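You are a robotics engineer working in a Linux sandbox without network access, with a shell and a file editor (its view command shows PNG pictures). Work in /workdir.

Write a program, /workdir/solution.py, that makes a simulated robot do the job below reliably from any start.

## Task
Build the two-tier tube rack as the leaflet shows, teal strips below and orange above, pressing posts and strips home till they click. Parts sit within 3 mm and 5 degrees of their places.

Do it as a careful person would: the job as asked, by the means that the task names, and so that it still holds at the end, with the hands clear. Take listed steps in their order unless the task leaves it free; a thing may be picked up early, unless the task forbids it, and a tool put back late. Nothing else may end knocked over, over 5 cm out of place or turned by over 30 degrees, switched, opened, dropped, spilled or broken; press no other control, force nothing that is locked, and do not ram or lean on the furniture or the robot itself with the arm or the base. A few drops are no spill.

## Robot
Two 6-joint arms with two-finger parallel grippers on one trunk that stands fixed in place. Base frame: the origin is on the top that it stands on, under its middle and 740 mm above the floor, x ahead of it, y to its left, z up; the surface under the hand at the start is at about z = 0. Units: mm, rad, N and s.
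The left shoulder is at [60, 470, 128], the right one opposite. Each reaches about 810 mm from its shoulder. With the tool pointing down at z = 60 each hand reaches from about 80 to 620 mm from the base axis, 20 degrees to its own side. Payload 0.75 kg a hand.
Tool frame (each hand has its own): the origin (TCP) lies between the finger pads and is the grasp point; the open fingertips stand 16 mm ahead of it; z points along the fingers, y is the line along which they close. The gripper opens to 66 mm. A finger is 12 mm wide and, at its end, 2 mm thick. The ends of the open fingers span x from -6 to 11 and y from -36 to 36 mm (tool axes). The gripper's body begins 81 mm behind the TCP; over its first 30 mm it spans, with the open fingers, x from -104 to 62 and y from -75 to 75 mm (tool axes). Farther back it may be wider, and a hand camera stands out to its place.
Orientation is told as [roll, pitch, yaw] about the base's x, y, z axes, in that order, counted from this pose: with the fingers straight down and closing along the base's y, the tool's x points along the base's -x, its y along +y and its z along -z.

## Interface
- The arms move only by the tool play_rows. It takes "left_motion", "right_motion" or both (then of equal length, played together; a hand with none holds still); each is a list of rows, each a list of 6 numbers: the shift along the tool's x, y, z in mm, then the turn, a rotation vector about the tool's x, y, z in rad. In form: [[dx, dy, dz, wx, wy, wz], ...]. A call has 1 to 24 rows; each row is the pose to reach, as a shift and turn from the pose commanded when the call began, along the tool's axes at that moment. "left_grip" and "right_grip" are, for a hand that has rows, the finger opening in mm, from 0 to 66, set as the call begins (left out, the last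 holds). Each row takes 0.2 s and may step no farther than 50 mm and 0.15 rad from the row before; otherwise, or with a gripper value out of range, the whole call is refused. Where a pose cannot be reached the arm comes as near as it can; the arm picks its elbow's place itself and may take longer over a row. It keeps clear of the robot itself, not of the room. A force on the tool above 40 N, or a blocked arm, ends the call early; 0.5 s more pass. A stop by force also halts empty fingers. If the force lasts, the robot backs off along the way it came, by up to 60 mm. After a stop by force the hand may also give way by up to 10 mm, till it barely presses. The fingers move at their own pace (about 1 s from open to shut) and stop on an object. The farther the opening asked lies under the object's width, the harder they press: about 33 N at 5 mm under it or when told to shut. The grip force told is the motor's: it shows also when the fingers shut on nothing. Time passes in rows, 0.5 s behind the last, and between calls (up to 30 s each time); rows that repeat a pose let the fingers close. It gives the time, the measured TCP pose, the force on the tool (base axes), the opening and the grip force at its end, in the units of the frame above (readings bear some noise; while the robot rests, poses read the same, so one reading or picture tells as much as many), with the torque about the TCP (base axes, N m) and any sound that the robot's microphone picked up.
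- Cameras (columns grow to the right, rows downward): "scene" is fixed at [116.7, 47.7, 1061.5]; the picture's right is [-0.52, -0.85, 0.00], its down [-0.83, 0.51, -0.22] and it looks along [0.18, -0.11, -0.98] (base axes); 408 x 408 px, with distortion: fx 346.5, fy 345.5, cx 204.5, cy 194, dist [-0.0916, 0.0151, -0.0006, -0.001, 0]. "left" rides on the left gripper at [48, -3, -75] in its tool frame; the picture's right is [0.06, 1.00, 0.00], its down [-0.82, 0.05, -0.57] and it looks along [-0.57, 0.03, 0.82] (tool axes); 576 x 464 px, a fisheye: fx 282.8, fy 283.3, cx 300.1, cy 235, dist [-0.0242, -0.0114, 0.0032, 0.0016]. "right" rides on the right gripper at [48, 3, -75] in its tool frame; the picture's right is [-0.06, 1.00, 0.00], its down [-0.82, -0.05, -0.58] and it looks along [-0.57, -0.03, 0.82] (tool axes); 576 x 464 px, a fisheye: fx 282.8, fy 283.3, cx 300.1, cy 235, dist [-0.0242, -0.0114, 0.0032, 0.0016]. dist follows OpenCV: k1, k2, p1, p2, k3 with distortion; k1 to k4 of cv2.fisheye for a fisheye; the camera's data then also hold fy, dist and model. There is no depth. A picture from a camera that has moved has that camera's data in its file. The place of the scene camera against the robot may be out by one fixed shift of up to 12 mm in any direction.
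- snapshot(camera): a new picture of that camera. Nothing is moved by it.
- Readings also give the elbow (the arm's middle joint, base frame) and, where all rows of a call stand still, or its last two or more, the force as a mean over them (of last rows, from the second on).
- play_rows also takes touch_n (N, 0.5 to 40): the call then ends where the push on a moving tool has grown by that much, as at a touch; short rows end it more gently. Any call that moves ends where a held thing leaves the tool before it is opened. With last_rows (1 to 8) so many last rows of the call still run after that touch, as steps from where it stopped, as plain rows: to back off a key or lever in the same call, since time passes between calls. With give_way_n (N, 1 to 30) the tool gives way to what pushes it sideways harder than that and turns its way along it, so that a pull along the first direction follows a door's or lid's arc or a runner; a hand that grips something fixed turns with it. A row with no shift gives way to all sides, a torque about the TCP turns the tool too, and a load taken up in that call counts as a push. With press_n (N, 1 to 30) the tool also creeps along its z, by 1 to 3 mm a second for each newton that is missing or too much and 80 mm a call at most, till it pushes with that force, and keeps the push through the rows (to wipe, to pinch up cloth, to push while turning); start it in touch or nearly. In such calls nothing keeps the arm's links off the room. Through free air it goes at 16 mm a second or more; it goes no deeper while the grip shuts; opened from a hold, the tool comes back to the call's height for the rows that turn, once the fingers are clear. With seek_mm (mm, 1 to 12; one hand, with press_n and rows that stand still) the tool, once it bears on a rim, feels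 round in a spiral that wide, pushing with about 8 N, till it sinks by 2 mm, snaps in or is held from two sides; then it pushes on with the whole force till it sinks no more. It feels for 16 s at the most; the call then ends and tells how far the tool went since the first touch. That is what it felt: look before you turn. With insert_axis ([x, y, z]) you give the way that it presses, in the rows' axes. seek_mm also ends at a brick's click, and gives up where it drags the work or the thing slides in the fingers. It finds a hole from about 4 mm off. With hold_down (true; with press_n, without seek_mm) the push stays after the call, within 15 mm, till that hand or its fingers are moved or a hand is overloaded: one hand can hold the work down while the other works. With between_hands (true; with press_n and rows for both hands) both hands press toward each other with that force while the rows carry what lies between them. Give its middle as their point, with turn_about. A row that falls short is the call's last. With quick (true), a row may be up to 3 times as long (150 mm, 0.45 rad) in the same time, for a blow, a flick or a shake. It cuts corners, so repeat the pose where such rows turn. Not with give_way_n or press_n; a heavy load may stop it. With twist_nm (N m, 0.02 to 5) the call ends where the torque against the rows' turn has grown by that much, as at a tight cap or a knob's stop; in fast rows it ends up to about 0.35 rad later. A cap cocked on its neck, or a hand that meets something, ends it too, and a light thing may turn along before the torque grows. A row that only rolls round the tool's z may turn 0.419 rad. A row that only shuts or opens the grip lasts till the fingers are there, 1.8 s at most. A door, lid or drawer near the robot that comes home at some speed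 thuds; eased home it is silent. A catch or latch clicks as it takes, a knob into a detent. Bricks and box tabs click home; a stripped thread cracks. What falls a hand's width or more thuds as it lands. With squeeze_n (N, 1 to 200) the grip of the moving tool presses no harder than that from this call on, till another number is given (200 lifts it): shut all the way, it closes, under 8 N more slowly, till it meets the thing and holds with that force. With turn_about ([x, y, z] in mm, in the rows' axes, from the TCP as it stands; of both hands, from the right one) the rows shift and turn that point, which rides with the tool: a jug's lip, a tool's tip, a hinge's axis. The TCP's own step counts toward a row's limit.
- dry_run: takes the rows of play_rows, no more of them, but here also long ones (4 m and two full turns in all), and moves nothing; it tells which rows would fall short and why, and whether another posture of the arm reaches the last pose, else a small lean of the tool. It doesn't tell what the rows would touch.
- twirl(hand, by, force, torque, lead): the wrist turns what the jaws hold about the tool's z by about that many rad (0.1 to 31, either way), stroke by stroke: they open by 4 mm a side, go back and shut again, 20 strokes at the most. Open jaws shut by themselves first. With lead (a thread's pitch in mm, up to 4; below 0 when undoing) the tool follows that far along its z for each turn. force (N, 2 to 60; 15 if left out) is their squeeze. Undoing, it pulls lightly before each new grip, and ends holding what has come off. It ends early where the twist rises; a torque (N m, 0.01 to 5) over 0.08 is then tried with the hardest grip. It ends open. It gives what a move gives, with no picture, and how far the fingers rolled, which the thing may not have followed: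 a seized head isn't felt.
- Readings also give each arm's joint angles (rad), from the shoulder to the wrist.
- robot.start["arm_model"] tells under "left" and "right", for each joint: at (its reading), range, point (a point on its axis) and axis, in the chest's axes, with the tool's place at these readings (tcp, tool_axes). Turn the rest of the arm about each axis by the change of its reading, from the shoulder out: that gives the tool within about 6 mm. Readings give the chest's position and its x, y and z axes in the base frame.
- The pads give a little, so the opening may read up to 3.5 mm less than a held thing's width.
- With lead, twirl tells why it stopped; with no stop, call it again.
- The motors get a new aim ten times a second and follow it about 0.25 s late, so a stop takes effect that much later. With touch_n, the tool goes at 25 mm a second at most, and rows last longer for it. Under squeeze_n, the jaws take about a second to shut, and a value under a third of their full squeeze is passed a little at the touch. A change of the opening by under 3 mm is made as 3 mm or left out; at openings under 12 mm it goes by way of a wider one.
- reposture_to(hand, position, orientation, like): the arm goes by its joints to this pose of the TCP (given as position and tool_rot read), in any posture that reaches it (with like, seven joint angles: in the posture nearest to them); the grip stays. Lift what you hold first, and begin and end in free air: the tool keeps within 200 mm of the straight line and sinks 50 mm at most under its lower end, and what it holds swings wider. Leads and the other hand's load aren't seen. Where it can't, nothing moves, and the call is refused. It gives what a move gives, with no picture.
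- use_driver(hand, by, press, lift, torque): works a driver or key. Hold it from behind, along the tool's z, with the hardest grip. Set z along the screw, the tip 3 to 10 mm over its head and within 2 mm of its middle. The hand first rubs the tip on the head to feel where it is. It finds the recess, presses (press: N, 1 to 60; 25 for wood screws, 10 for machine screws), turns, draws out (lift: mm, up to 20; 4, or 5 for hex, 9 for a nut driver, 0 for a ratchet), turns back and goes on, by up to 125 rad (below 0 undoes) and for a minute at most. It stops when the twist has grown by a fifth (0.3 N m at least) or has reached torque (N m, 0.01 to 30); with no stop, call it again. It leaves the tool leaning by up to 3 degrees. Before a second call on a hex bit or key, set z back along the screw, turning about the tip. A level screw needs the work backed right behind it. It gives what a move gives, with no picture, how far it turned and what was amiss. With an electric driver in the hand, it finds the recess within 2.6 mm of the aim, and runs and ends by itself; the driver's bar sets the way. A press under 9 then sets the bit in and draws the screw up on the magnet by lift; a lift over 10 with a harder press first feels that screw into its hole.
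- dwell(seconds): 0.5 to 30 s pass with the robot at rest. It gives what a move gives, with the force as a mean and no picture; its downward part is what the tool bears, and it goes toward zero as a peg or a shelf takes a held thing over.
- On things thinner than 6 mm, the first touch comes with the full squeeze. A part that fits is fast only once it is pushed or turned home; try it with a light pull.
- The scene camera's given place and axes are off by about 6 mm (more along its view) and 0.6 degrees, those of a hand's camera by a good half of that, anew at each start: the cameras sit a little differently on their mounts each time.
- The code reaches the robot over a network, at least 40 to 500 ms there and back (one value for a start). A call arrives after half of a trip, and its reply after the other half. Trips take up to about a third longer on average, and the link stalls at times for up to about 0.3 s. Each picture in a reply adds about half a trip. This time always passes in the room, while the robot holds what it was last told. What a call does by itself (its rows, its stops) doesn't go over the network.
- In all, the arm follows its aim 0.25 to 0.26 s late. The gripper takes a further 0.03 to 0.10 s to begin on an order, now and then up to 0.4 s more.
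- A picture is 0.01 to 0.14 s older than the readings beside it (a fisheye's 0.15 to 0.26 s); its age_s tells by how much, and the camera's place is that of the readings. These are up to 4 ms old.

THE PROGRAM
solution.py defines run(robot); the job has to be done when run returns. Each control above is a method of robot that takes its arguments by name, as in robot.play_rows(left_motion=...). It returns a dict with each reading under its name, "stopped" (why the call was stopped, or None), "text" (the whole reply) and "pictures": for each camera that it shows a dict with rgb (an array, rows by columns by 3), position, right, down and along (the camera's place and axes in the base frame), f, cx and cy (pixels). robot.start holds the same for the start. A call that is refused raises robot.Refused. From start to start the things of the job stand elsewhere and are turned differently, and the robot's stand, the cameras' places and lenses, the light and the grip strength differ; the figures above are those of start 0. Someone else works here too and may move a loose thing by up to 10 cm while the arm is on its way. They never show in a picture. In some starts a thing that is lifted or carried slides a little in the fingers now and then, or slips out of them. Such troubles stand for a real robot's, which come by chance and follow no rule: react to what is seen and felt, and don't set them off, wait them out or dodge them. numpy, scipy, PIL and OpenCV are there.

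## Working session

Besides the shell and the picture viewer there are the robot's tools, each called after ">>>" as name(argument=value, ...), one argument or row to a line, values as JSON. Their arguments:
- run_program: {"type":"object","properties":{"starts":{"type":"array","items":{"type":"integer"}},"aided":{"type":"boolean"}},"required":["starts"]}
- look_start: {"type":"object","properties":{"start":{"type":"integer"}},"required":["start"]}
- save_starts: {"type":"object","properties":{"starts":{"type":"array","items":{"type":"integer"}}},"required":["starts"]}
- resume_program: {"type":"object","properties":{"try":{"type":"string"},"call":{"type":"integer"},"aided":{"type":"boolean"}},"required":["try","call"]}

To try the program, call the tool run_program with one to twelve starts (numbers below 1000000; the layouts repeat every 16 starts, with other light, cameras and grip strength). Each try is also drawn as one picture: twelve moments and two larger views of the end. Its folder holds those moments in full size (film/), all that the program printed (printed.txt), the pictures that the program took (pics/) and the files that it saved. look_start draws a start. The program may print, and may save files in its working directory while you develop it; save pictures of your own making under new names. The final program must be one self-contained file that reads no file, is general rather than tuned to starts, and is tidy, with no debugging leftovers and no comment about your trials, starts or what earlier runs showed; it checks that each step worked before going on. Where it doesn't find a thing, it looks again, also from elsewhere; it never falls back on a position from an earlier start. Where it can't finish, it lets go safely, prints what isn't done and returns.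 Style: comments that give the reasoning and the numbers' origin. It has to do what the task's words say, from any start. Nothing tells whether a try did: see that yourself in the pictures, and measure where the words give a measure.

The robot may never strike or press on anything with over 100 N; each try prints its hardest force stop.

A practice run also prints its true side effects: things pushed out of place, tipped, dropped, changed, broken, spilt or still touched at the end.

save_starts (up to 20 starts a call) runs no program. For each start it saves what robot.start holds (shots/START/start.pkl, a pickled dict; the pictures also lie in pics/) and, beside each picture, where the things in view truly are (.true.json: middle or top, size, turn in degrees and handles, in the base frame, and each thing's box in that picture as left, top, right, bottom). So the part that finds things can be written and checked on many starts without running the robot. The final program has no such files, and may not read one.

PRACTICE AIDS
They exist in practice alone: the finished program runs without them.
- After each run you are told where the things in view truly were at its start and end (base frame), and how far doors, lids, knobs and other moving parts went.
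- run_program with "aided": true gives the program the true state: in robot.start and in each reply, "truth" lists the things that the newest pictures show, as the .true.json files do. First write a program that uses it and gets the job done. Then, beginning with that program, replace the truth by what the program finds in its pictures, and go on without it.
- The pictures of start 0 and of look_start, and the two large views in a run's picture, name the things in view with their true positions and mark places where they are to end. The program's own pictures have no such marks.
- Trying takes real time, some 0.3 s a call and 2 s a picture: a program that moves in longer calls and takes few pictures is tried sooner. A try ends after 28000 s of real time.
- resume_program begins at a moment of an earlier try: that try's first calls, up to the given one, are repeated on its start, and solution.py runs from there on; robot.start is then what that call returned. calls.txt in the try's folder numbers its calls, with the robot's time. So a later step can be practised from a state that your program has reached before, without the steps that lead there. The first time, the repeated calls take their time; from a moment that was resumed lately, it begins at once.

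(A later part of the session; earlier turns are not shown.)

```bash
cd /workdir; cat src/g_world.py src/d_arm.py
```

```text
# ---------------------------------------------------------------- what stands where

POST_FOOT = 6.0         # a post's lower end, above the table
UPPER_FOOT = 128.0      # an upper rail's foot


def tier(foot, strip):
    return [("tube", [pose((0, i * POCKET_PITCH, foot + POCKET_FLOOR + TUBE_RADIUS)) for i in range(-2, 3)]),
            (strip, [pose((k * RAIL_X, 0, foot + RAIL_TOP), rot_z(np.pi / 2)) for k in (1, -1)])]


# The leaflet's steps 2 to 7: a kind of part, and its seats in the rack's axes.
STEPS = (tier(PLATE_TOP, "teal strip")
         + [("post", [pose((x, y, POST_FOOT + POST_LENGTH / 2), rot_y(-np.pi / 2))
                      for x, y in grid_of([-RAIL_X, RAIL_X], [-POST_Y, POST_Y])]),
            ("rail", [rail_place(k, UPPER_FOOT) @ inverse(ALONG) for k in (1, -1)])]
         + tier(UPPER_FOOT, "orange strip"))
COUNT = {kind: sum(len(seats) for other, seats in STEPS if other == kind) for kind in PIECES}

# Where each hand looks down at first: x, y (towards its own side) and its heading; together they cover the table.
OVERVIEWS = [(350, -30, -1.0), (370, 80, -1.57), (370, 330, -1.57), (170, 230, 0), (350, 230, 0), (540, 230, 0)]
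BY_THE_WALL = [(520, 440, 0), (400, 470, 1.57), (250, 440, 0)]


class Failed(Exception):
    """A step that cannot be done."""


class World:
    """The arms, the rack with what is built in, and the loose parts; and the ways to look at them."""

    def __init__(self, robot):
        self.calibration = Calibration()
        self.arms = [Arm(robot, side, self.calibration) for side in SIGN]
        self.rng = np.random.default_rng(1)
        self.loose, self.built = [], []
        self.fixed = self.wood = None
        self.busy = None
        self.lost = None        # where a part was last before it went missing
        for arm in self.arms:
            arm.find_fingers(arm.lens)
            arm.take_command()

    # ------------------------------------------------------------ room

    def relief(self, without=None):
        heights, rack = self.fixed.copy(), self.calibration.rack
        # Wood is as high as a cradle's ribs, except for the floor between them under a cradled tube. Any other
        # raised tube lies on something, perhaps unseen, that the fingers must not take along.
        floor = np.zeros_like(heights)
        for thing in self.loose:
            if self.cradled(thing):
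                paint(floor, *apply(thing.place, [(-30, 0, 0), (30, 0, 0)]), 26)
                for x in (-68, 68):
                    paint(heights, *apply(upright(thing.kind, thing.place), [(x, -20, 5), (x, 20, 5)]), 8)
            elif thing.kind == "tube" and thing.place[2, 3] > 12:
                paint(heights, *thing.line() - 4.5 * Z, 12)
        heights = np.maximum(heights, self.wood * np.where(floor > 0, 9, 28)).astype(np.float32)
        for y in np.linspace(-84, 84, 9):
            paint(heights, *apply(rack, [(-102, y, PLATE_TOP), (102, y, PLATE_TOP)]), 20)
        for k in (1, -1):
            paint_thing(heights, "rail", rack @ rail_place(k, PLATE_TOP) @ inverse(ALONG))
        for part in self.built:
            paint_thing(heights, part.kind, rack @ part.place)
        for thing in self.loose:
            if thing is not without:
                paint_thing(heights, thing.kind, thing.place)
        return Relief(heights)

    def cradled(self, thing):
        """Whether it is a tube at a cradle's height (22 mm), level, with wood beside it."""
        beside = cells_of(apply(upright(thing.kind, thing.place), grid_of([-40, 0, 40], np.arange(-120, 121, 15), [0])))
        return (thing.kind == "tube" and thing.place[2, 3] > 16 and abs(thing.place[2, 0]) < 0.04
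                and self.wood[tuple(beside.T)].sum() > 5)

    def carried(self, arm):
        """The points of the hand and of what it holds, in tool axes."""
        points = hand_points(arm.opening)
        if arm.load:
            line = arm.load.line(25) - 6 * arm.true_pose()[2, :3] * (arm.load.kind in RODS)
            points = np.r_[points, line]
        return points

    def resting(self, arm):
        """Beside its own shoulder, out of the other arm's way and above everything."""
        k = SIGN[arm.side]
        return arm.joints(pose((215, 430 * k, 330), rot_z(-0.25 * k) @ DOWN))

    def call_up(self, arm):
        """One arm works at a time; the other rests."""
        if self.busy not in (None, arm):
            self.travel(self.busy, self.resting(self.busy))
        self.busy = arm

    def travel(self, arm, goal, **options):
        if self.fixed is None:
            return arm.swing(goal, **options)
        return arm.follow(way_to(arm, goal, self.relief(), self.carried(arm)), **options)

    # ------------------------------------------------------------ looking

    def overview(self, arm, target, heading, distance):
        """A picture from above a spot, leaning outward no more than the arm's length requires."""
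        target = np.r_[target[:2], 0.0]
        outward = unit((target - arm.shoulder) * [1, 1, 0])
        for lean in np.arange(0, 1.0, 0.06):
            R = rot_vec(lean * np.cross(outward, Z)) @ rot_z(heading) @ rot_y(-0.05) @ DOWN
            q = arm.joints(pose(target - R @ (distance * unit([-0.17, 0, 1]) + arm.mount[:3, 3]), R))
            if slack(q) > 0:
                self.call_up(arm)
                self.travel(arm, q, hold=1, grip=66)
                return [arm.snapshot()]
        return []

    def look(self, arm, points, near=None, distance=220):
        """A picture that shows the points, taken with the joints close to `near`, so that their errors are alike."""
        self.call_up(arm)
        opening = arm.opening if arm.load else 66
        carried = self.carried(arm) if arm.load else hand_points(opening)
        q = vantage(arm, points, arm.q if near is None else near, self.relief(), carried, opening, self.rng, distance)
        if q is not None:
            self.travel(arm, q, hold=1, grip=None if arm.load else opening)
        return arm.snapshot()

    def rack_bodies(self, place=None):
        """The rack as it is built so far. Rods mirror the rack around them, so they only count as hiding it."""
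        place = self.calibration.rack if place is None else place
        solid, rods = list(BASE), []
        for part in self.built:
            pieces = [(shape, part.place @ T) for shape, T in SLEEVES.get(part.kind, part.pieces)]
            (rods if part.kind in RODS else solid).extend(pieces)
        return [Body(solid, place), Body(rods, place, traced=False)]

    def sight_rack(self, shot, others=()):
        """Measures the camera against the rack, and other bodies with it. False if the rack is not there."""
        arm, bodies = shot.arm, self.rack_bodies()
        shot.locate()
        before = [body.place for body in others]
        camera, cov = align(shot, shot.camera, self.calibration.camera_cov(arm, shot.q, True), bodies + list(others),
                            shot.mask, 3)
        say("    rack", bodies[0].seen, round(bodies[0].support, 2), round(bodies[0].firmness, 2), step_to(shot.camera, camera)[:3],
            [(b.seen, round(b.support, 2), round(b.firmness, 2), step_to(p, b.place) * [1, 1, 1, 57, 57, 57]) for p, b in zip(before, others)])
        shot.fitted = camera
        if bodies[0].seen < 50 or bodies[0].support < 0.45 or bodies[0].firmness < 0.3:
            for body, place in zip(others, before):
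                body.place = place
            return False
        self.calibration.learn(arm, shot.q, camera, cov[:6, :6])
        for i, body in enumerate(others):
            body.cov = None if body.cov is None else cov[18 + 6 * i:24 + 6 * i, 18 + 6 * i:24 + 6 * i]
        shot.locate()
        return True

    def find_rack(self, shots):
        """Searches whole pictures for the rack. It looks the same when turned by half, so the nearer turn is kept."""
        for shot in shots:
            for place in find_plates(PlanView(shot, 15))[:2]:
                if place[:3, 0] @ self.calibration.rack[:3, 0] < 0:
                    place = place @ pose(rotation=rot_z(np.pi))
                bodies = self.rack_bodies(place)
                bodies[0].cov = spread(12, 12, 0, 0, 0, 0.06)
                align(shot, shot.camera, shot.cov, bodies, shot.mask, 3)
                if bodies[0].seen > 250 and bodies[0].support > 0.6:
                    self.calibration.set_rack(bodies[0].place, (25, 25, 0.1))
                    return self.sight_rack(shot)
        return False

    def balance_white(self, arm, shots):
        """The plate is white, which shows the camera's colour cast."""
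        spots = apply(self.calibration.rack, grid_of(np.linspace(-70, 70, 8), np.linspace(-80, 80, 8), [PLATE_TOP]))
        colours = np.log(8 + np.concatenate(
            [shot.colours(shot.pixels(apply(inverse(shot.camera), spots))[None])[0, shot.shows(spots)] for shot in shots]))
        colours = colours[colours.max(1) < 5.5]      # not burnt out
        if len(colours):
            arm.white = np.median(colours[:, [0, 2]] - colours[:, [1]], axis=0)

    def sweep(self, arm, jitter=0.0):
        k = SIGN[arm.side]
        views = np.array(OVERVIEWS + (BY_THE_WALL if k < 0 else []))
        views += jitter * self.rng.uniform(-1, 1, views.shape) * [40, 40, 0.5]
        return [shot for x, y, heading in views for shot in self.overview(arm, (x, k * y), k * heading, 400)]

    def survey(self):
        """Finds the rack, calibrates both arms on it, and lists the loose parts."""
        for arm in self.arms:
            arm.swing(self.resting(arm))
        shots, found = [], False
        for arm in self.arms:
            mine = self.sweep(arm)
            found = found or self.find_rack(mine)
            if not found:
                mine = self.sweep(arm, 1.0)
                if not self.find_rack(mine):
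                    raise Failed("the rack's base is not to be seen")
                found = True
            close = self.look_around(self.calibration.rack[:3, 3], 290, arm)
            for shot in mine[:1] + close + mine[1:]:
                self.calibration.travelled(arm.side, 600)
                self.sight_rack(shot)
            self.calibration.travelled(arm.side, 2000)
            for shot in mine + close:
                shot.locate()
            self.balance_white(arm, mine + close)
            shots += mine
        for shot in shots:
            shot.locate()
        self.fixed, self.wood = furniture([PlanView(shot, 0) for shot in shots])
        self.loose = self.list_things(shots, list(PIECES))

    def look_around(self, spot, distance=380, arm=None):
        """Two pictures from above a spot, so turned that what the fingers hide in one shows in the other."""
        arm = arm or min(self.arms, key=lambda arm: np.linalg.norm(arm.shoulder - spot))
        heading = np.arctan2(*(spot - arm.shoulder)[1::-1]) + self.rng.uniform(-0.3, 0.3)
        return [shot for turn in (0.9, -0.9) for shot in self.overview(arm, spot, heading + turn, distance)]

    def relocate_rack(self):
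        """The rack is not where it was: looks for it near there, then all over."""
        spot = self.calibration.rack[:3, 3]
        if not (self.find_rack(self.look_around(spot)) or any(self.find_rack(self.sweep(arm, 1.0)) for arm in self.arms)):
            raise Failed("the rack is not to be seen")

    def stock(self, kind):
        return [thing for thing in self.loose if thing.kind == kind]

    def search(self, kind, needed):
        """Looks around where a part went missing; while too few are known, all over the table from new viewpoints."""
        if self.lost is not None:
            self.loose += self.list_things(self.look_around(self.lost), [kind])
            self.lost = None
        for arm in 2 * sorted(self.arms, key=lambda arm: arm is not self.busy):
            if len(self.stock(kind)) < needed:
                self.loose += self.list_things(self.sweep(arm, 1.0), [kind])
        if not self.stock(kind):
            raise Failed(f"no {kind} is to be found")

    def list_things(self, shots, kinds):
        """The loose parts of these kinds in the pictures, apart from those already known."""
        bars = [kind for kind in kinds if kind != "post"]
        found = [bar for shot in shots for bar in find_bars(PlanView(shot, 12), bars)] if bars else []
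        found += find_post_tops(shots) if "post" in kinds else []
        rack = self.calibration.rack
        known = self.loose + [Thing(part.kind, rack @ part.place) for part in self.built] + [
            Thing("rail", rack @ rail_place(k, PLATE_TOP) @ inverse(ALONG)) for k in (1, -1)]
        things, tried = [], []
        for score, kind, place in sorted(found, key=lambda f: -f[0]):
            thing = Thing(kind, place)
            taken = [other for other in known + things if other.kind == kind]
            if (any(thing.overlaps(other, 16) for other in taken) or score < LEAST_SCORE[kind]
                    or any(thing.overlaps(other, 5) for other in tried if other.kind == kind)
                    or self.fixed[tuple(cells_of(place[:3, 3]))] > 60):
                continue
            tried.append(Thing(kind, place))
            # A rail's pockets may face either way.
            options = [Thing(kind, place @ pose(rotation=rot_z(turn)), thing.doubt(1.3))
                       for turn in ((0, np.pi) if kind == "rail" else (0,))]
            thing = max(options, key=lambda option: option.fit(shots))
            thing.score = score + thing.support
            say("  candidate", kind, round(score, 2), round(thing.support, 2), thing.place[:3, 3].round())
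            if thing.support > LEAST_SUPPORT[kind] and not any(thing.overlaps(other, 10) for other in taken):
                things.append(thing)
        things.sort(key=lambda thing: -thing.score)
        missing = {kind: COUNT[kind] - sum(other.kind == kind for other in self.loose + self.built) for kind in kinds}
        return [thing for kind in kinds for thing in [t for t in things if t.kind == kind][:missing[kind]]]


LEAST_SCORE = {"tube": 0.4, "post": 0.45, "teal strip": 0.33, "orange strip": 0.33, "rail": 0.33}
LEAST_SUPPORT = {"tube": 0.55, "post": 0.45, "teal strip": 0.35, "orange strip": 0.35, "rail": 0.55}


def say(*words):
    with np.printoptions(precision=1, suppress=True, linewidth=200):
        print(*words)


# ---------------------------------------------------------------- the arms
# Six joints: waist, shoulder (from upright), elbow (from stretched), forearm roll, wrist pitch, wrist roll.
# Lengths and ranges come from the robot's arm model; the ranges are kept clear of the stops, of the
# stretched elbow and of the straight wrist, where small moves of the tool need large ones of the joints.

UPPER_ARM, FOREARM, HAND = 305.9, 300.0, 199.8
ARM_KINK = 0.1974       # the upper arm is L-shaped: its chord leans this much at a reading of 0
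JOINT_LOW = np.array([-2.2, -1.2, 0.36, -1.9, 0.25, -2.9])
JOINT_HIGH = np.array([2.2, 1.33, 2.6, 1.9, 2.08, 2.9])
COMMAND_LOW, COMMAND_HIGH = JOINT_LOW - [0.1, 0.1, 0.16, 0.1, 0.15, 0.1], JOINT_HIGH + 0.08
DOWN = np.diag([-1.0, 1.0, -1.0])       # the tool's axes at roll = pitch = yaw = 0
SIGN = {"left": 1, "right": -1}


def shoulder_of(side):
    return np.array([60.0, 470.0 * SIGN[side], 128.0])


def chain(shoulder, q):
    """The elbow, the wrist, the joints' axes and the tool's pose."""
    waist = rot_z(q[0])
    upper, fore = waist @ rot_y(q[1]), waist @ rot_y(q[1] + q[2])
    hand = fore @ rot_z(q[3]) @ rot_y(q[4]) @ rot_z(q[5])
    elbow = shoulder + UPPER_ARM * upper[:, 2]
    wrist = elbow + FOREARM * fore[:, 2]
    axes = np.array([Z, waist[:, 1], waist[:, 1], fore[:, 2], (fore @ rot_z(q[3]))[:, 1], hand[:, 2]])
    return elbow, wrist, axes, pose(wrist + HAND * hand[:, 2], hand)


def tool_at(shoulder, q):
    return chain(shoulder, q)[3]


def jacobian(shoulder, q, point):
    """How a point carried by the tool shifts and how the tool turns with each joint, in base axes."""
    elbow, wrist, axes, _ = chain(shoulder, q)
    return np.r_[np.cross(axes, point - np.array([shoulder, shoulder, elbow, wrist, wrist, wrist])).T, axes.T]


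def joints_for(shoulder, T):
    """The elbow-up joint angles for a tool pose, or for many; out of reach, the elbow comes out stretched."""
    wrist = T[..., :3, 3] - HAND * T[..., :3, 2] - shoulder
    x, y, z = np.moveaxis(wrist, -1, 0)
    elbow = np.arccos(np.clip((x * x + y * y + z * z - UPPER_ARM ** 2 - FOREARM ** 2) / (2 * UPPER_ARM * FOREARM), -1, 1))
    waist = np.arctan2(y, x)
    lean = np.arctan2(np.hypot(x, y), z) - np.arctan2(FOREARM * np.sin(elbow), UPPER_ARM + FOREARM * np.cos(elbow))
    along, across = pointing(waist, lean + elbow), pointing(waist + np.pi / 2, np.pi / 2 + 0 * waist)
    M = np.stack([np.cross(across, along), across, along], -2) @ T[..., :3, :3]
    return np.stack([waist, lean, elbow, np.arctan2(M[..., 1, 2], M[..., 0, 2]), np.arccos(np.clip(M[..., 2, 2], -1, 1)),
                     np.arctan2(M[..., 2, 1], -M[..., 2, 0])], -1)


def pointing(azimuth, lean):
    return np.stack([np.cos(azimuth) * np.sin(lean), np.sin(azimuth) * np.sin(lean), np.cos(lean)], -1)


def slack(q):
    """How far the joints are from the nearest end of their ranges."""
    return np.minimum(q - JOINT_LOW, JOINT_HIGH - q).min(-1)


def between(A, B, share):
    """A pose on the straight way from A to B."""
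    return nudged(A, share * step_to(A, B))


class Calibration:
    """A Kalman filter for what the motors' readings leave out, and for where the rack stands.

    Each arm has six joint offsets, a fixed error at the tool, and a further one that drifts as the arm
    travels. Every picture of the rack measures the camera against the rack and so corrects them all.
    """

    OFFSETS = np.array([0.02, 0.025, 0.03, 0.04, 0.05, 0.05])       # "mostly 2 to 6 degrees" in all
    FIXED = np.array([1.5, 1.0, 1.5, 0.005, 0.005, 0.005])          # the camera mount's turn is about 0.3 degrees
    DRIFT = np.array([0.9, 0.9, 0.9, 0.003, 0.003, 0.003])          # what a fit of the above leaves over
    RACK = slice(36, 39)

    def __init__(self):
        self.state = np.zeros(39)
        self.cov = spread(*np.tile(np.r_[self.OFFSETS, self.FIXED, self.DRIFT], 2), 15, 15, 0.04)

    def part(self, side, index):
        first = 6 * index + (0 if side == "left" else 18)
        return slice(first, first + 6)

    def offsets(self, side):
        return self.state[self.part(side, 0)]

    def tool_error(self, side):
        return nudged(np.eye(4), self.state[self.part(side, 1)] + self.state[self.part(side, 2)])

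    @property
    def rack(self):
        x, y, yaw = self.state[self.RACK]
        return pose((x, y, 0), rot_z(yaw))

    def set_rack(self, place, sigmas):
        self.state[self.RACK] = place[0, 3], place[1, 3], np.arctan2(place[1, 0], place[0, 0])
        self.cov[self.RACK] = self.cov[:, self.RACK] = 0
        self.loosen_rack(sigmas)

    def loosen_rack(self, sigmas):
        self.cov[self.RACK, self.RACK] += spread(*sigmas)

    def travelled(self, side, distance):
        kept, drift = np.exp(-distance / 400), self.part(side, 2)
        self.state[drift] *= kept
        self.cov[drift] *= kept
        self.cov[:, drift] *= kept
        self.cov[drift, drift] += spread(*self.DRIFT) * (1 - kept ** 2)

    def sensitivity(self, arm, q, with_rack):
        """How the state moves the arm's camera, as a step along the camera's axes."""
        tool = arm.true_pose(q)
        camera = tool @ arm.mount
        back = np.kron(np.eye(2), camera[:3, :3].T)

        def carried_by(T):
            axes = T[:3, :3].T
            return back @ np.block([[axes.T, np.cross(axes, camera[:3, 3] - T[:3, 3]).T], [np.zeros((3, 3)), axes.T]])

        H = np.zeros((6, 39))
        H[:, self.part(arm.side, 0)] = back @ jacobian(arm.shoulder, q + self.offsets(arm.side), camera[:3, 3])
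        H[:, self.part(arm.side, 1)] = H[:, self.part(arm.side, 2)] = carried_by(tool)
        if with_rack:
            H[:, self.RACK] = -carried_by(pose(self.rack[:3, 3]))[:, [0, 1, 5]]
        return H

    def camera_cov(self, arm, q, with_rack):
        H = self.sensitivity(arm, q, with_rack)
        return H @ self.cov @ H.T + spread(0.15, 0.15, 0.15, 0.0007, 0.0007, 0.0007)    # the readings' noise

    def learn(self, arm, q, camera, cov):
        """Takes over a camera pose (against the rack) that was fitted with camera_cov as its prior."""
        prior = self.camera_cov(arm, q, True)
        gain = self.cov @ self.sensitivity(arm, q, True).T @ np.linalg.inv(prior)
        self.state = self.state + gain @ step_to(arm.true_pose(q) @ arm.mount, camera)
        self.cov = self.cov + gain @ (cov - prior) @ gain.T


class Setback(Exception):
    """Something went wrong that another attempt may put right."""


class Arm:
    """Moves one arm by its joint readings, making up for the joints' sag and friction.

    A joint comes to rest at command + sag - friction * direction; both are estimated from every move.
    """

    FRICTION = np.array([0.0045, 0.013, 0.012, 0.003, 0.003, 0.003])    # half the dead band seen at reversals
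    STIFFNESS = np.array([43e3, 265e3, 227e3, 100e3, 80e3, 10e3])        # N mm/rad: torque readings against lag

    def __init__(self, robot, side, calibration):
        self.robot, self.side, self.calibration = robot, side, calibration
        self.shoulder = shoulder_of(side)
        self.clicked = False
        self.note(robot.start)
        self.command, self.load = self.q.copy(), None       # the load's place is in tool axes
        self.direction, self.white = np.zeros(6), np.zeros(2)
        self.play = np.column_stack([[0, 0.012, 0.007, 0, 0, 0], self.FRICTION])
        self.play_cov = np.array([spread(0.006, 0.3 * f) for f in self.FRICTION])
        self.lens = Picture(robot.start["pictures"][side])
        self.mount = self.read_mount = inverse(self.read_pose(robot.start)) @ self.lens.place

    def read_pose(self, reply):
        return pose(reply[self.side + "_position"],
                    Rotation.from_euler("xyz", reply[self.side + "_tool_rot"]).as_matrix() @ DOWN)

    def note(self, reply):
        self.reply = reply
        # The pose and the joint angles are read with noise of their own, about 0.2 mm each: take the mean.
        k, angles = -SIGN[self.side], np.array(reply[self.side + "_joint angles"])[[0, 1, 3, 4, 5, 6]]
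        by_angles = angles * [k, 1, 1, k, 1, k] + [0, ARM_KINK, -ARM_KINK, 0, 0, 0]
        by_pose = joints_for(self.shoulder, self.read_pose(reply))
        self.q = (by_angles + by_pose) / 2 if np.abs(by_pose - by_angles).max() < 0.02 else by_angles
        self.opening = reply[self.side + "_grip_width"]
        self.force = np.array(reply[self.side + "_ft_force"], float)
        self.clicked |= "heard: snap" in reply.get("text", "")

    def true_pose(self, q=None):
        q = self.q if q is None else q
        return tool_at(self.shoulder, q + self.calibration.offsets(self.side)) @ self.calibration.tool_error(self.side)

    def joints(self, T):
        """The readings at which the tool truly has this pose."""
        flange = T @ inverse(self.calibration.tool_error(self.side))
        return joints_for(self.shoulder, flange) - self.calibration.offsets(self.side)

    def take_command(self):
        """Rows count from the commanded pose, which no reading tells; a move to a stated pose makes it known."""
        self.command = np.clip(self.q - self.play[:, 0], COMMAND_LOW, COMMAND_HIGH)
        T = tool_at(self.shoulder, self.command)
        self.note(self.robot.reposture_to(
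            hand=self.side, position=T[:3, 3].tolist(), like=list(self.reply[self.side + "_joint angles"]),
            orientation=Rotation.from_matrix(T[:3, :3] @ DOWN).as_euler("xyz").tolist()))

    def send(self, commands, grip=None, **options):
        """Plays commanded joint angles as rows, split where a row would be too long. False if they fell short."""
        way, last = [], self.command
        for q in np.clip(commands, COMMAND_LOW, COMMAND_HIGH):
            step = step_to(tool_at(self.shoulder, last), tool_at(self.shoulder, q))
            count = int(max(np.linalg.norm(step[:3]) / 46, np.linalg.norm(step[3:]) / 0.14)) + 1
            way += list(np.linspace(last, q, count + 1)[1:])
            last = q
        if grip is not None:
            options[self.side + "_grip"] = float(grip)
        for first in range(0, len(way), 24):
            chunk, start, before = way[first:first + 24], tool_at(self.shoulder, self.command), self.q
            options[self.side + "_motion"] = [step_to(start, tool_at(self.shoulder, q)).tolist() for q in chunk]
            self.note(self.robot.play_rows(**options))
            self.calibration.travelled(self.side, np.abs(self.q - before) @ [400, 500, 400, 150, 200, 150])
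            self.command = chunk[-1]
            if self.reply["stopped"]:
                self.command = self.q.copy()
                raise Setback(self.reply["stopped"])
            if self.load and self.opening < 5:
                raise Setback("the part has slipped out of the fingers")
            if "out of reach" in self.reply["text"]:
                self.take_command()
                return False
        return True

    def follow(self, targets, grip=None, hold=0, free=True, **options):
        """Leads the readings through the targets. A joint that hardly has to move is left to its friction."""
        commands, before, last = [], self.q, self.q
        for q in targets:
            self.direction = np.sign(q - last) * (np.abs(q - last) > 0.0008)
            last = np.where(self.direction != 0, q, last)
            commands.append(last - self.play[:, 0] + self.direction * self.play[:, 1])
        done = self.send(commands + commands[-1:] * hold, grip, **options)
        if done and free:
            self.learn_play(self.direction != 0, self.q - before)
        return done

    def learn_play(self, driven, moved):
        for j in np.flatnonzero(driven):
            # The sag goes with the posture. A joint that stuck shows only that its friction is at least the lag.
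            self.play_cov[j, 0, 0] += min(0.02 * np.abs(moved[[1, 2, j]]).sum(), 0.006) ** 2 + 0.0007 ** 2
            stuck = 0.0015 * (abs(moved[j]) < 0.0007)
            h = np.array([1, -self.direction[j]])
            gain = self.play_cov[j] @ h / (h @ self.play_cov[j] @ h + 0.0013 ** 2)
            self.play[j] += gain * (self.q[j] - self.command[j] - stuck * self.direction[j] - h @ self.play[j])
            self.play_cov[j] -= np.outer(gain, h @ self.play_cov[j])

    def swing_way(self, start, goal):
        """Readings from start to goal with all joints turning evenly, in as few rows as may be."""
        for count in range(1, 80):
            way = np.linspace(start, goal, count + 1)
            poses = [tool_at(self.shoulder, q) for q in way]
            steps = (step_to(a, b) for a, b in zip(poses, poses[1:]))
            if all(np.linalg.norm(s[:3]) < 42 and np.linalg.norm(s[3:]) < 0.13 for s in steps):
                break
        return list(way[1:])

    def swing(self, q, **options):
        return self.follow(self.swing_way(self.q, q), **options)

    def line(self, T, pace=25.0, **options):
        """Straight to a true pose, by `pace` mm a row."""
        start = self.true_pose()
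        step = step_to(start, T)
        count = int(max(np.linalg.norm(step[:3]), 300 * np.linalg.norm(step[3:])) / pace) + 1
        return self.follow([self.joints(between(start, T, (i + 1) / count)) for i in range(count)], **options)

    def settle(self, T, points, tolerance, tries=5):
        """Corrects till the given points of the tool's frame are within tolerance (per base axis) of their aims."""
        for attempt in range(tries + 1):
            miss = apply(T, points) - apply(self.true_pose(), points)
            if np.linalg.norm(miss / tolerance, axis=1).max() < 1:
                return True
            if attempt < tries:
                self.line(T, hold=1)
        return False

    def press(self, rest, point, forces):
        """From the readings `rest`, pushes straight down at a point (base axes) with each force in turn, a row for each.

        The joints are springs: each is commanded past its reading by its share of the load, so the hand stays put.
        The shoulder alone has to overcome its friction, as it follows what little the part gives.
        """
        give = jacobian(self.shoulder, rest + self.calibration.offsets(self.side), point)[:3].T @ -Z / self.STIFFNESS
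        loaded = rest - self.play[:, 0] + np.eye(6)[1] * self.play[1, 1]
        self.send([loaded + give * force for force in forces])

    def grip(self, opening, rows=1, **options):
        return self.send([self.command] * rows, opening, **options)

    def snapshot(self):
        return Shot(self.robot.snapshot(camera=self.side)["pictures"][self.side], self)

    def find_fingers(self, picture):
        """The camera sits about 3 mm off its stated place; the fingers in its picture show by how much."""
        body = Body(fingers(self.opening), inverse(self.read_mount), spread(4, 4, 4, 0.005, 0.005, 0.005), carried=True)
        align(picture, np.eye(4), np.zeros((6, 6)), [body], searches=3)
        if body.support > 0.7:
            self.mount = inverse(body.place)
        return body.support > 0.7
```

```bash
cd /workdir; cat src/f_plan.py src/c_shapes.py
```

```text
# ---------------------------------------------------------------- keeping clear

def disc(radius):
    return cv2.getStructuringElement(cv2.MORPH_ELLIPSE, (2 * int(radius / CELL) + 1,) * 2)


def cells_of(points):
    return np.clip(np.rint((points[..., :2] - GROUND[0, 0]) / CELL).astype(int), 0, np.array(GROUND.shape[:2]) - 1)


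def paint(heights, a, b, half):
    """Raises the heights within `half` of the line from a to b to that line."""
    a, b = np.asarray(a, float), np.asarray(b, float)
    low, high = cells_of(np.minimum(a, b) - half), cells_of(np.maximum(a, b) + half) + 1
    window = np.s_[low[0]:high[0], low[1]:high[1]]
    offset, along = GROUND[window] - a[:2], (b - a)[:2]
    share = np.clip(offset @ along / (along @ along + 1e-6), 0, 1)
    near = np.linalg.norm(offset - share[..., None] * along, axis=-1) <= half
    heights[window] = np.maximum(heights[window], near * (a[2] + share * (b[2] - a[2])))


def paint_thing(heights, kind, place):
    half = LENGTH[kind] / 2
    if kind in RODS:
        paint(heights, *apply(place, [(-half, 0, 0), (half, 0, 0)]) + 5 * Z, 5.5)
    else:
        low = (half - 9, 9.5, RAIL_TOP) if kind == "rail" else (half - 9, 9.5, 8.1)
        high = (PIN_Y, 3, 34) if kind == "rail" else (23, 5, 13.7)
        for x, width, top in (low, high):
            paint(heights, *apply(place, [(-x, 0, top), (x, 0, top)]), width)


def furniture(views):
    """The heights of walls, leaflet and the robot's own feet, and where wood (cradles, post block) stands."""
    bare, wood, seen = np.zeros((3,) + GROUND.shape[:2], np.float32)
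    for view in views:
        _, red, blue, valid = np.moveaxis(cv2.blur(view.image, (5, 5)), -1, 0)
        valid = valid > 0.99
        bare[view.crop] += valid & ((red + blue < -0.06) & (red - blue < 0.2) | (red > 0.45))   # or an orange strip
        wood[view.crop] += valid & (red > 0.1) & (blue < -0.25) & (red < 0.45)
        seen[view.crop] += valid
    bare = cv2.morphologyEx((bare > 0.3 * seen).astype(np.uint8), cv2.MORPH_OPEN, disc(8))
    bare = cv2.morphologyEx(bare, cv2.MORPH_CLOSE, disc(16)) > 0
    wood = cv2.morphologyEx((wood > 0.45 * seen).astype(np.uint8), cv2.MORPH_OPEN, disc(6))
    x, y = np.moveaxis(GROUND, -1, 0)
    # Where the green table ends ahead, a leaflet leans back; where it ends at a side, something tall stands.
    last_x = np.where(bare, x, 520).max(0, initial=520)
    heights = np.clip(1.6 * (x - last_x), 0, 300).astype(np.float32)
    heights[y < np.where(bare, y, -570).min(1, keepdims=True, initial=-570)] = 600
    heights[(y > 530) & (x > 250)] = 350
    paint(heights, (0, 0, 600), (-60, 0, 600), 50)      # the pole between the arms
    for side in SIGN:
        foot = shoulder_of(side) * [1, 1, 0]
        paint(heights, foot + 14 * Z, foot + 14 * Z, 108)
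        paint(heights, foot + 180 * Z, foot + 180 * Z - 60 * X, 72)
    return heights, cv2.morphologyEx(wood, cv2.MORPH_CLOSE, disc(10)) > 0


class Relief:
    """The heights of all that stands on the table, widened by 2, 8 and 20 mm. Going straight up is always free."""

    def __init__(self, heights):
        self.levels = [cv2.dilate(heights, disc(radius)) for radius in (2, 8, 20)]

    def depths(self, points):
        """For each set of points, how far its deepest one is under each of the three reliefs."""
        at = cells_of(points)
        at = at[..., 0] * GROUND.shape[1] + at[..., 1]
        return [np.maximum(level.ravel()[at] - np.maximum(points[..., 2], 0), 0).max(-1) for level in self.levels]

    def cost(self, points):
        touch, close, near = self.depths(points)
        return (6 * np.minimum(touch / 2, 1) + 0.3 * np.minimum(touch, 60) + 2 * np.minimum(close / 8, 1)
                + np.minimum(near / 20, 1) + 0.8 * np.maximum(0.5 - points[..., 2].min(-1), 0))


def grid_of(*axes):
    return np.stack(np.meshgrid(*axes), -1).reshape(-1, len(axes))


def hand_points(opening):
    """Points on the hand, in tool axes, as one hand's camera shows the other. The fingers flare backward."""
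    back = np.array([0, 4, 9, 16, 26, 38, 52, 66.0])[:, None]
    parts = [np.hstack([x + dx * back, k * (opening / 2 + y + dy * back), TIP - back])
             for k in (1, -1) for x, dx in ((-1.6, -0.41), (3.3, -0.05), (8.3, 0.31)) for y, dy in ((0, 0.1), (1.7, 0.42))]
    return np.concatenate(parts + [
        grid_of([-19, -6, 8, 21], np.linspace(-75, 75, 12), [-81]),     # the crossbar that the fingers slide on
        grid_of([-19, 21], np.linspace(-75, 75, 7), [-103]),
        grid_of([-36, 38], [-20, 0, 20], [-85, -135]),
        grid_of([-104, -90, -76, -62], [-25, -8, 8, 25], [-107]),       # the housing opposite the camera
        grid_of([-110], [-25, 0, 25], [-130]),
        grid_of([48, 66], [-12, 0, 12], [-66, -88]),                    # the camera
        grid_of([-32, 0, 32], [-34, 34], [-160, -200])])


def arm_points(arm, tools, q, carried):
    """Points carried by the tool, with some under the forearm, for a stack of tool poses and their readings."""
    elbow = arm.shoulder + UPPER_ARM * pointing(q[:, 0], q[:, 1])
    along = pointing(q[:, 0], q[:, 1] + q[:, 2])
    forearm = elbow[:, None] + np.linspace(100, FOREARM, 7)[:, None] * along[:, None] - 42 * Z
    return np.concatenate([apply(tools, carried), forearm], 1)


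def strain(q):
    return np.where(slack(q) > 0, 3 * np.maximum(1 - slack(q) / 0.2, 0) ** 2, np.inf)


def pose_costs(arm, tools, opening, relief, lift):
    """For tool poses that must be reached from `lift` above: a cost for lack of room and for joints near their ends."""
    q = arm.joints(tools)
    cost = np.maximum(strain(q), strain(arm.joints(shifted(tools, lift * Z))))
    ok = np.isfinite(cost)
    if ok.any():
        cost[ok] += relief.cost(arm_points(arm, tools[ok], q[ok], hand_points(opening)))
    return cost


# ---------------------------------------------------------------- choosing a grasp

# A strip's opening is less than its width, so the fingertips come to rest on its shoulders beside the rib.
OPENING = {"tube": 24, "post": 26, "teal strip": 16.5, "orange strip": 16.5, "rail": 33}
WIDTH = {"tube": 12, "post": 12, "teal strip": 11.2, "orange strip": 11.2, "rail": 19.9}
LIFT = 45.0     # straight up by this much frees a part from the block, the cradle or the rack


def grasp(tilt, along, depth, height=0.0):
    """The tool in a part's axes: leaning by `tilt`, the fingers' middle line meets (along, 0, height) `depth` behind the tips."""
    R = rot_y(-tilt) @ DOWN
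    return pose((along, 0, height) - R @ [3.3, 0, TIP - depth], R)


def grasps_for(kind):
    """Tool poses in the part's axes, and what speaks against each: leaning, holding off the middle, holding shallowly."""
    found = []
    if kind == "post":
        # Held near its top, leaning to the side on which the camera still looks down at the rack.
        for lean, depth in grid_of(np.radians([-12, 0, 12, 24, 34, 44, 54, 62]), [2, 9]):
            found.append((grasp(np.pi / 2 - lean, 20 - POST_LENGTH / 2, depth), ((lean - 0.15) / 0.5) ** 2 + 4 * (depth < 5)))
    for tilt in np.radians([0, 10, -10, 20, -20, 30, -30, 40, -40] if kind != "post" else []):
        corner = 5 * abs(np.sin(tilt))      # a leaning fingertip's lower corner is this far under its middle
        if kind == "tube":
            for along, (under, shallow) in [(a, u) for a in (0, 20, -20, 40, -40) for u in ((9, 0), (5.2, 0.5), (3.8, 2))]:
                found.append((grasp(tilt, along, (under - corner) / np.cos(tilt)), (tilt / 0.5) ** 2 + (along / 32) ** 2 + shallow))
        else:
            # A strip is held by its rib, the tips just over its shoulders; a rail by the solid part under its pockets.
            tips, places = (3.0, (0, 14, -14, 28, -28)) if kind == "rail" else (8.7, (0, 10, -10, 18, -18))
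            for along in places:
                found.append((grasp(tilt, along, 0, tips + corner), (tilt / 0.4) ** 2 + (along / 14) ** 2))
    if kind == "rail":
        found += [(pose(rotation=rot_z(np.pi)) @ G, cost) for G, cost in found]
    return np.array([G for G, _ in found]), np.array([cost for _, cost in found])


def turns_for(kind):
    """The turns that leave a part as it is, and what speaks against holding it so."""
    ends = [np.eye(3)] if kind == "rail" else [np.eye(3), rot_z(np.pi)]
    rolls = {"tube": np.radians([0, 9, -9, 18, -18, 27, -27]), "post": np.arange(24) * np.pi / 12}.get(kind, [0.0])
    return (np.array([pose(rotation=rot_x(roll) @ end) for end in ends for roll in rolls]),
            np.array([(roll / 0.25) ** 2 * (kind == "tube") for _ in ends for roll in rolls]))


GRASPS = {kind: grasps_for(kind) for kind in PIECES}
TURNS = {kind: turns_for(kind) for kind in PIECES}


def upright(kind, place):
    """A part's place; a lying rod's is rolled so that its z points up."""
    along = place[:3, 0]
    if kind not in RODS or abs(along[2]) > 0.8:
        return place
    across = unit(np.cross(Z, along))
    return pose(place[:3, 3], np.column_stack([along, across, np.cross(along, across)]))


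def holds(arms, kind, place, relief):
    """For each arm, and each grasp of a part at this place, the best of the part's equal poses: (costs, poses)."""
    (turns, dislike), grasps = TURNS[kind], GRASPS[kind][0]
    places = upright(kind, place) @ turns
    tools = (places[None] @ grasps[:, None]).reshape(-1, 4, 4)
    costs = {arm: pose_costs(arm, tools, OPENING[kind], relief, LIFT).reshape(len(grasps), -1) + dislike for arm in arms}
    return {arm: (cost.min(1), places[cost.argmin(1)]) for arm, cost in costs.items()}


class Plan:
    """The best way to move a part, given the holds at both ends: the arm, the grasp, and the part's two poses."""

    def __init__(self, thing, starts, ends, seat=None):
        grasps, dislike = GRASPS[thing.kind]
        costs = {arm: starts[arm][0] + ends[arm][0] + dislike + thing.misses for arm in starts}
        self.arm = min(costs, key=lambda arm: costs[arm].min())
        i = costs[self.arm].argmin()
        self.thing, self.ends, self.seat, self.cost = thing, ends, seat, costs[self.arm][i]
        self.grasp, self.source, self.target = grasps[i], starts[self.arm][1][i], ends[self.arm][1][i]


# ---------------------------------------------------------------- ways and viewpoints

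def raised(arm, q, by):
    """Readings with the tool higher by so much; where the arm is too short for that, it draws the hand in."""
    T = shifted(arm.true_pose(q), by * Z)
    inward = unit((arm.shoulder - T[:3, 3]) * [1, 1, 0])
    readings = arm.joints(np.array([shifted(T, inward * d) for d in np.arange(0, 200, 4)]))
    return np.clip(readings[np.argmax(readings[:, 2] > JOINT_LOW[2])], JOINT_LOW, JOINT_HIGH)


def way_to(arm, goal, relief, carried):
    """Readings that lead up, across and down to the goal, no higher than is needed to stay well clear."""
    ends = arm.q, goal
    lows = [apply(arm.true_pose(q), carried)[:, 2].min() for q in ends]
    best = None
    for level in np.arange(min(lows), 330, 20):
        up, down = [[raised(arm, q, h) for h in np.linspace(0, level - low, int((level - low) / 30) + 2)]
                    if level > low else [q] for q, low in zip(ends, lows)]
        across = np.linspace(up[-1], down[-1], int(np.abs(up[-1] - down[-1]) @ [30, 30, 25, 10, 12, 8]) + 2)
        points = arm_points(arm, np.array([arm.true_pose(q) for q in across]), across, carried)
        points[..., 2] -= 14
        # Near a wall the ends themselves are within the margin; no height helps there.
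        _, close, near = relief.depths(points)
        risk = close.max() + np.where(near < 150, near, 0).max() + max(-points[..., 2].min(), 0)
        if best is None or risk < best[0] - 1:
            best = risk, up[1:] + arm.swing_way(up[-1], down[-1]) + down[::-1][1:]
        if risk == 0:
            break
    return best[1]


def vantage(arm, points, near, relief, carried, opening, rng, distance=220):
    """Readings close to `near` at which the camera shows most of the points; each call draws other candidates."""
    count = 1500
    turns = Rotation.from_rotvec(rng.normal(size=(count, 3)) * rng.uniform(0.02, 0.5, (count, 1))).as_matrix()
    tools = np.tile(np.eye(4), (count, 1, 1))
    tools[:, :3, :3] = turns @ arm.true_pose(near)[:3, :3]
    # The camera sees from 12 degrees on its own side of the tool's z to 25 on the other, and on between the fingers.
    sight = unit(np.column_stack([rng.uniform(-0.7, 0.1, count), rng.normal(0, 0.12, count), np.ones(count)]))
    ranges = distance * rng.uniform(0.8, 1.7, count)
    tools[:, :3, 3] = points.mean(0) - np.einsum("nij,nj->ni", tools[:, :3, :3], sight * ranges[:, None] + arm.mount[:3, 3])
    q = arm.joints(tools)
    ok = slack(q) > 0.02
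    if not ok.any():
        return None
    tools, q, ranges = tools[ok], q[ok], ranges[ok]
    cameras = tools @ arm.mount
    rays = points - cameras[:, None, :3, 3]
    uv = arm.lens.pixels(rays @ cameras[:, :3, :3])
    shown = arm.lens.inside(uv, 22) & (arm.lens.colours(uv, finger_mask(arm.lens, arm.mount, opening - 6)) == 0)
    cost = (14 * (1 - shown.mean(1)) + np.abs(q - near) @ [3, 2, 2, 2.5, 2.5, 1.5] + 2 * ranges / distance + 0.3 * strain(q)
            + 4 * (1 + unit(rays.mean(1))[:, 2]) + 5 * relief.cost(arm_points(arm, tools, q, carried) - 22 * Z))
    return q[cost.argmin()]


# ---------------------------------------------------------------- the kit
# Sizes in mm, measured in close pictures of the parts. The rack's axes: x along the tubes, y along
# the rails, z up from the table under its middle.

PLATE_TOP = 6.0
RAIL_X = 105.0          # the rails' middle lines
RAIL_TOP = 24.5         # above a rail's foot
POCKET_FLOOR = 11.6
POCKET_PITCH = 28.0
POST_Y = 87.0
PIN_Y = 42.0
TUBE_LENGTH, POST_LENGTH, TUBE_RADIUS = 220.0, 130.0, 6.0


def plate_shape():
    s, a, b, r, z = Shape(WHITE), 122.0, 104.0, 12.7, PLATE_TOP
    s.box((-a, r - b, 0), (a, b - r, z))
    s.box((r - a, -b, 0), (a - r, b, z))
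    for k in (1, -1):
        s.line((k * a, r - b, z), (k * a, b - r, z), -k * X, -3 * Z, 30)
        s.line((r - a, k * b, z), (a - r, k * b, z), -k * Y, -3 * Z, 40)
    for i, (u, v) in enumerate([(1, 1), (-1, 1), (-1, -1), (1, -1)]):
        s.arc((u * (a - r), v * (b - r), z), r, (-1, 0), (0, -3), 4, span=(i * np.pi / 2, (i + 1) * np.pi / 2))
    return s


def rail_shape(upper):
    """A rail with its back wall towards +x. An upper one stands on its bosses, whose sockets face down."""
    s, side, wall, end, top, floor = Shape(BLACK), 9.93, 5.93, 75.6, RAIL_TOP, POCKET_FLOOR
    foot, boss_top = (1.5, 24.6) if upper else (0.0, 20.0)
    s.box((-side, -end, foot), (side, end, floor))
    s.box((wall, -end, foot), (side, end, top))
    ys = np.r_[-end, np.add.outer(np.arange(-2, 3) * POCKET_PITCH, [-6.57, 6.57]).ravel(), end]
    for a, b in ys.reshape(-1, 2):
        s.box((-side, a, foot), (side, b, top))
        s.line((-side, a + 1, top), (-side, b - 1, top), X, -Z, 3)
    for a, b in ys[1:-1].reshape(-1, 2):
        s.line((-side, a + 1, floor), (-side, b - 1, floor), X, -Z, 3)
        s.line((wall, a + 1, top), (wall, b - 1, top), X, -Z, 3, RECESS)
        for y, k in ((a, -1), (b, 1)):
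            s.line((1 - side, y, top), (wall - 1, y, top), k * Y, -Z, 3, RECESS)
            s.line((-side, y, floor + 1), (-side, y, top - 1), k * Y, X, 2, RECESS)
    s.line((side, -end, top), (side, end, top), -X, -Z, 26)
    for k in (1, -1):
        s.line((k * side, -end, foot), (k * side, end, foot), Z, -k * X, 26)
        s.line((-side, k * end, top), (side, k * end, top), -k * Y, -Z, 5)
        for x in (side, -side):
            s.line((x, k * end, 3), (x, k * end, top - 2), -k * Y, -np.sign(x) * X, 3)
        s.cylinder(0, k * POST_Y, 10.05, 0, boss_top, 5)
        s.arc((0, k * POST_Y, boss_top), 10.05, (-1, 0), (0, -1), 18)
        s.arc((0, k * POST_Y, 0), 10.05, (0, 1), (-1, 0), 18)
        if not upper:
            s.arc((0, k * POST_Y, boss_top), 7.4, (1, 0), (0, -1), 10, RECESS)
        s.cylinder(0, k * PIN_Y, 2.6, top - 1, 32.0, 2)
    return s


def strip_shape(hue):
    """A strip along y, with the rib that serves as its handle."""
    s = Shape(hue)
    for a, b, low, top, n in ((9.95, 72.0, 1.5, 8.1, 26), (5.6, 27.8, 7.0, 13.7, 10)):
        s.box((-a, -b, low), (a, b, top))
        for k in (1, -1):
            s.line((k * a, -b, top), (k * a, b, top), -k * X, -Z, n, CREASE)
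            s.line((1 - a, k * b, top), (a - 1, k * b, top), -k * Y, -Z, int(a * 0.8), CREASE)
    for k in (1, -1):
        s.line((k * 9.95, -72, 1.5), (k * 9.95, 72, 1.5), 6.6 * Z, -k * X, 13)
        s.line((-9, k * 72, 1.5), (9, k * 72, 1.5), 6.6 * Z, -k * Y, 4)
        s.arc((0, k * PIN_Y, 8.1), 3.0, (1, 0), (0, -1), 10, RECESS)
    return s


def rod_shape(length, flanks=True):
    """A tube or post along z, about its middle."""
    s = Shape(STEEL)
    s.cylinder(0, 0, TUBE_RADIUS, -length / 2, length / 2, int(length / 5) * flanks)
    for k in (1, -1):
        s.arc((0, 0, k * length / 2), TUBE_RADIUS, (0, -k), (-1, 0), 16)
        s.arc((0, 0, k * length / 2), 5.2, (1, 0), (0, -k), 16, RECESS)
    return s


def sleeve_shape(length):
    """A rod in the rack, a little too thick: it also blots out the rack's edges right beside it."""
    s = Shape(STEEL)
    s.cylinder(0, 0, TUBE_RADIUS + 1.5, -length / 2 - 1.5, length / 2 + 1.5)
    return s


PLATE, LOWER_RAIL, UPPER_RAIL = plate_shape(), rail_shape(False), rail_shape(True)
STRIPS = {hue: strip_shape(hue) for hue in HUE}
TUBE, POST = rod_shape(TUBE_LENGTH), rod_shape(POST_LENGTH)


def rail_place(side, height):
    """A rail on the rack's side +1 or -1, its pockets facing inward."""
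    return pose((side * RAIL_X, 0, height), rot_z(0 if side > 0 else np.pi))


BASE = [(PLATE, pose())] + [(LOWER_RAIL, rail_place(side, PLATE_TOP)) for side in (1, -1)]

# A loose part's own axes: x along it, z up from its underside (a rod's: from its middle line); a rail's
# back wall is on the -y side.
ALONG = pose(rotation=rot_z(-np.pi / 2))
PIECES = {"tube": [(TUBE, pose(rotation=rot_y(np.pi / 2)))], "post": [(POST, pose(rotation=rot_y(np.pi / 2)))],
          "teal strip": [(STRIPS[TEAL], ALONG)], "orange strip": [(STRIPS[ORANGE], ALONG)],
          "rail": [(UPPER_RAIL, ALONG)]}
LENGTH = {"tube": TUBE_LENGTH, "post": POST_LENGTH, "teal strip": 144.0, "orange strip": 144.0, "rail": 194.0}
RODS = ("tube", "post")
SLEEVES = {kind: [(sleeve_shape(LENGTH[kind]), pose(rotation=rot_y(np.pi / 2)))] for kind in RODS}
# Seen from above, a standing post mirrors the ground around it all the way up; only its top shows well.
STANDING_POST = [(rod_shape(POST_LENGTH, flanks=False), pose(rotation=rot_y(np.pi / 2)))]


# ---------------------------------------------------------------- the fingers
# Tool axes, with y counted from the fingertip's inner edge; triangulated from pictures at several openings.

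TIP = 16.0              # the fingertips stand this far ahead of the TCP
FINGER_OUTLINE = np.array([(8.3, 0, TIP), (8.3, 1.7, TIP), (19.2, 25.8, -38.5), (28, 27, -47), (31, 29, -58),
                           (20, 70, -70), (-45, 60, -85), (-45, 12, -85), (-27.1, 7.1, -54), (-1.6, 0, TIP)])
KNUCKLE_OUTLINE = np.array([(20, 7, -39), (28.5, 7, -48), (28.5, 27, -48), (20, 27, -60), (20, 9, -60)])


def finger_shape(k):
    s, outline = Shape(FINGER), FINGER_OUTLINE * [1, k, 1]
    s.line(outline[0] - 0.5 * X, outline[-1] + 0.5 * X, k * Y, k * Y, 6)
    s.line(outline[-1], 0.15 * outline[-1] + 0.85 * outline[-2], k * Y, k * Y, 24)
    s.line(outline[1], 0.3 * outline[1] + 0.7 * outline[2], -X, -X, 16)
    return s


def fingers(opening):
    return [(finger_shape(k), pose((0, k * opening / 2, 0))) for k in (1, -1)]


def finger_mask(picture, mount, opening):
    """The pixels that the fingers hide, with a margin of 3."""
    mask = np.zeros((picture.height, picture.width), np.uint8)
    for k in (1, -1):
        for outline in (FINGER_OUTLINE, KNUCKLE_OUTLINE):
            corners = (outline + [0, opening / 2, 0]) * [1, k, 1]
            points = np.linspace(corners, np.roll(corners, -1, 0), 8, endpoint=False, axis=1).reshape(-1, 3)
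            cv2.fillPoly(mask, [np.rint(picture.pixels(apply(inverse(mount), points))).astype(np.int32)], 1)
    return cv2.dilate(mask, cv2.getStructuringElement(cv2.MORPH_ELLIPSE, (7, 7)))
```

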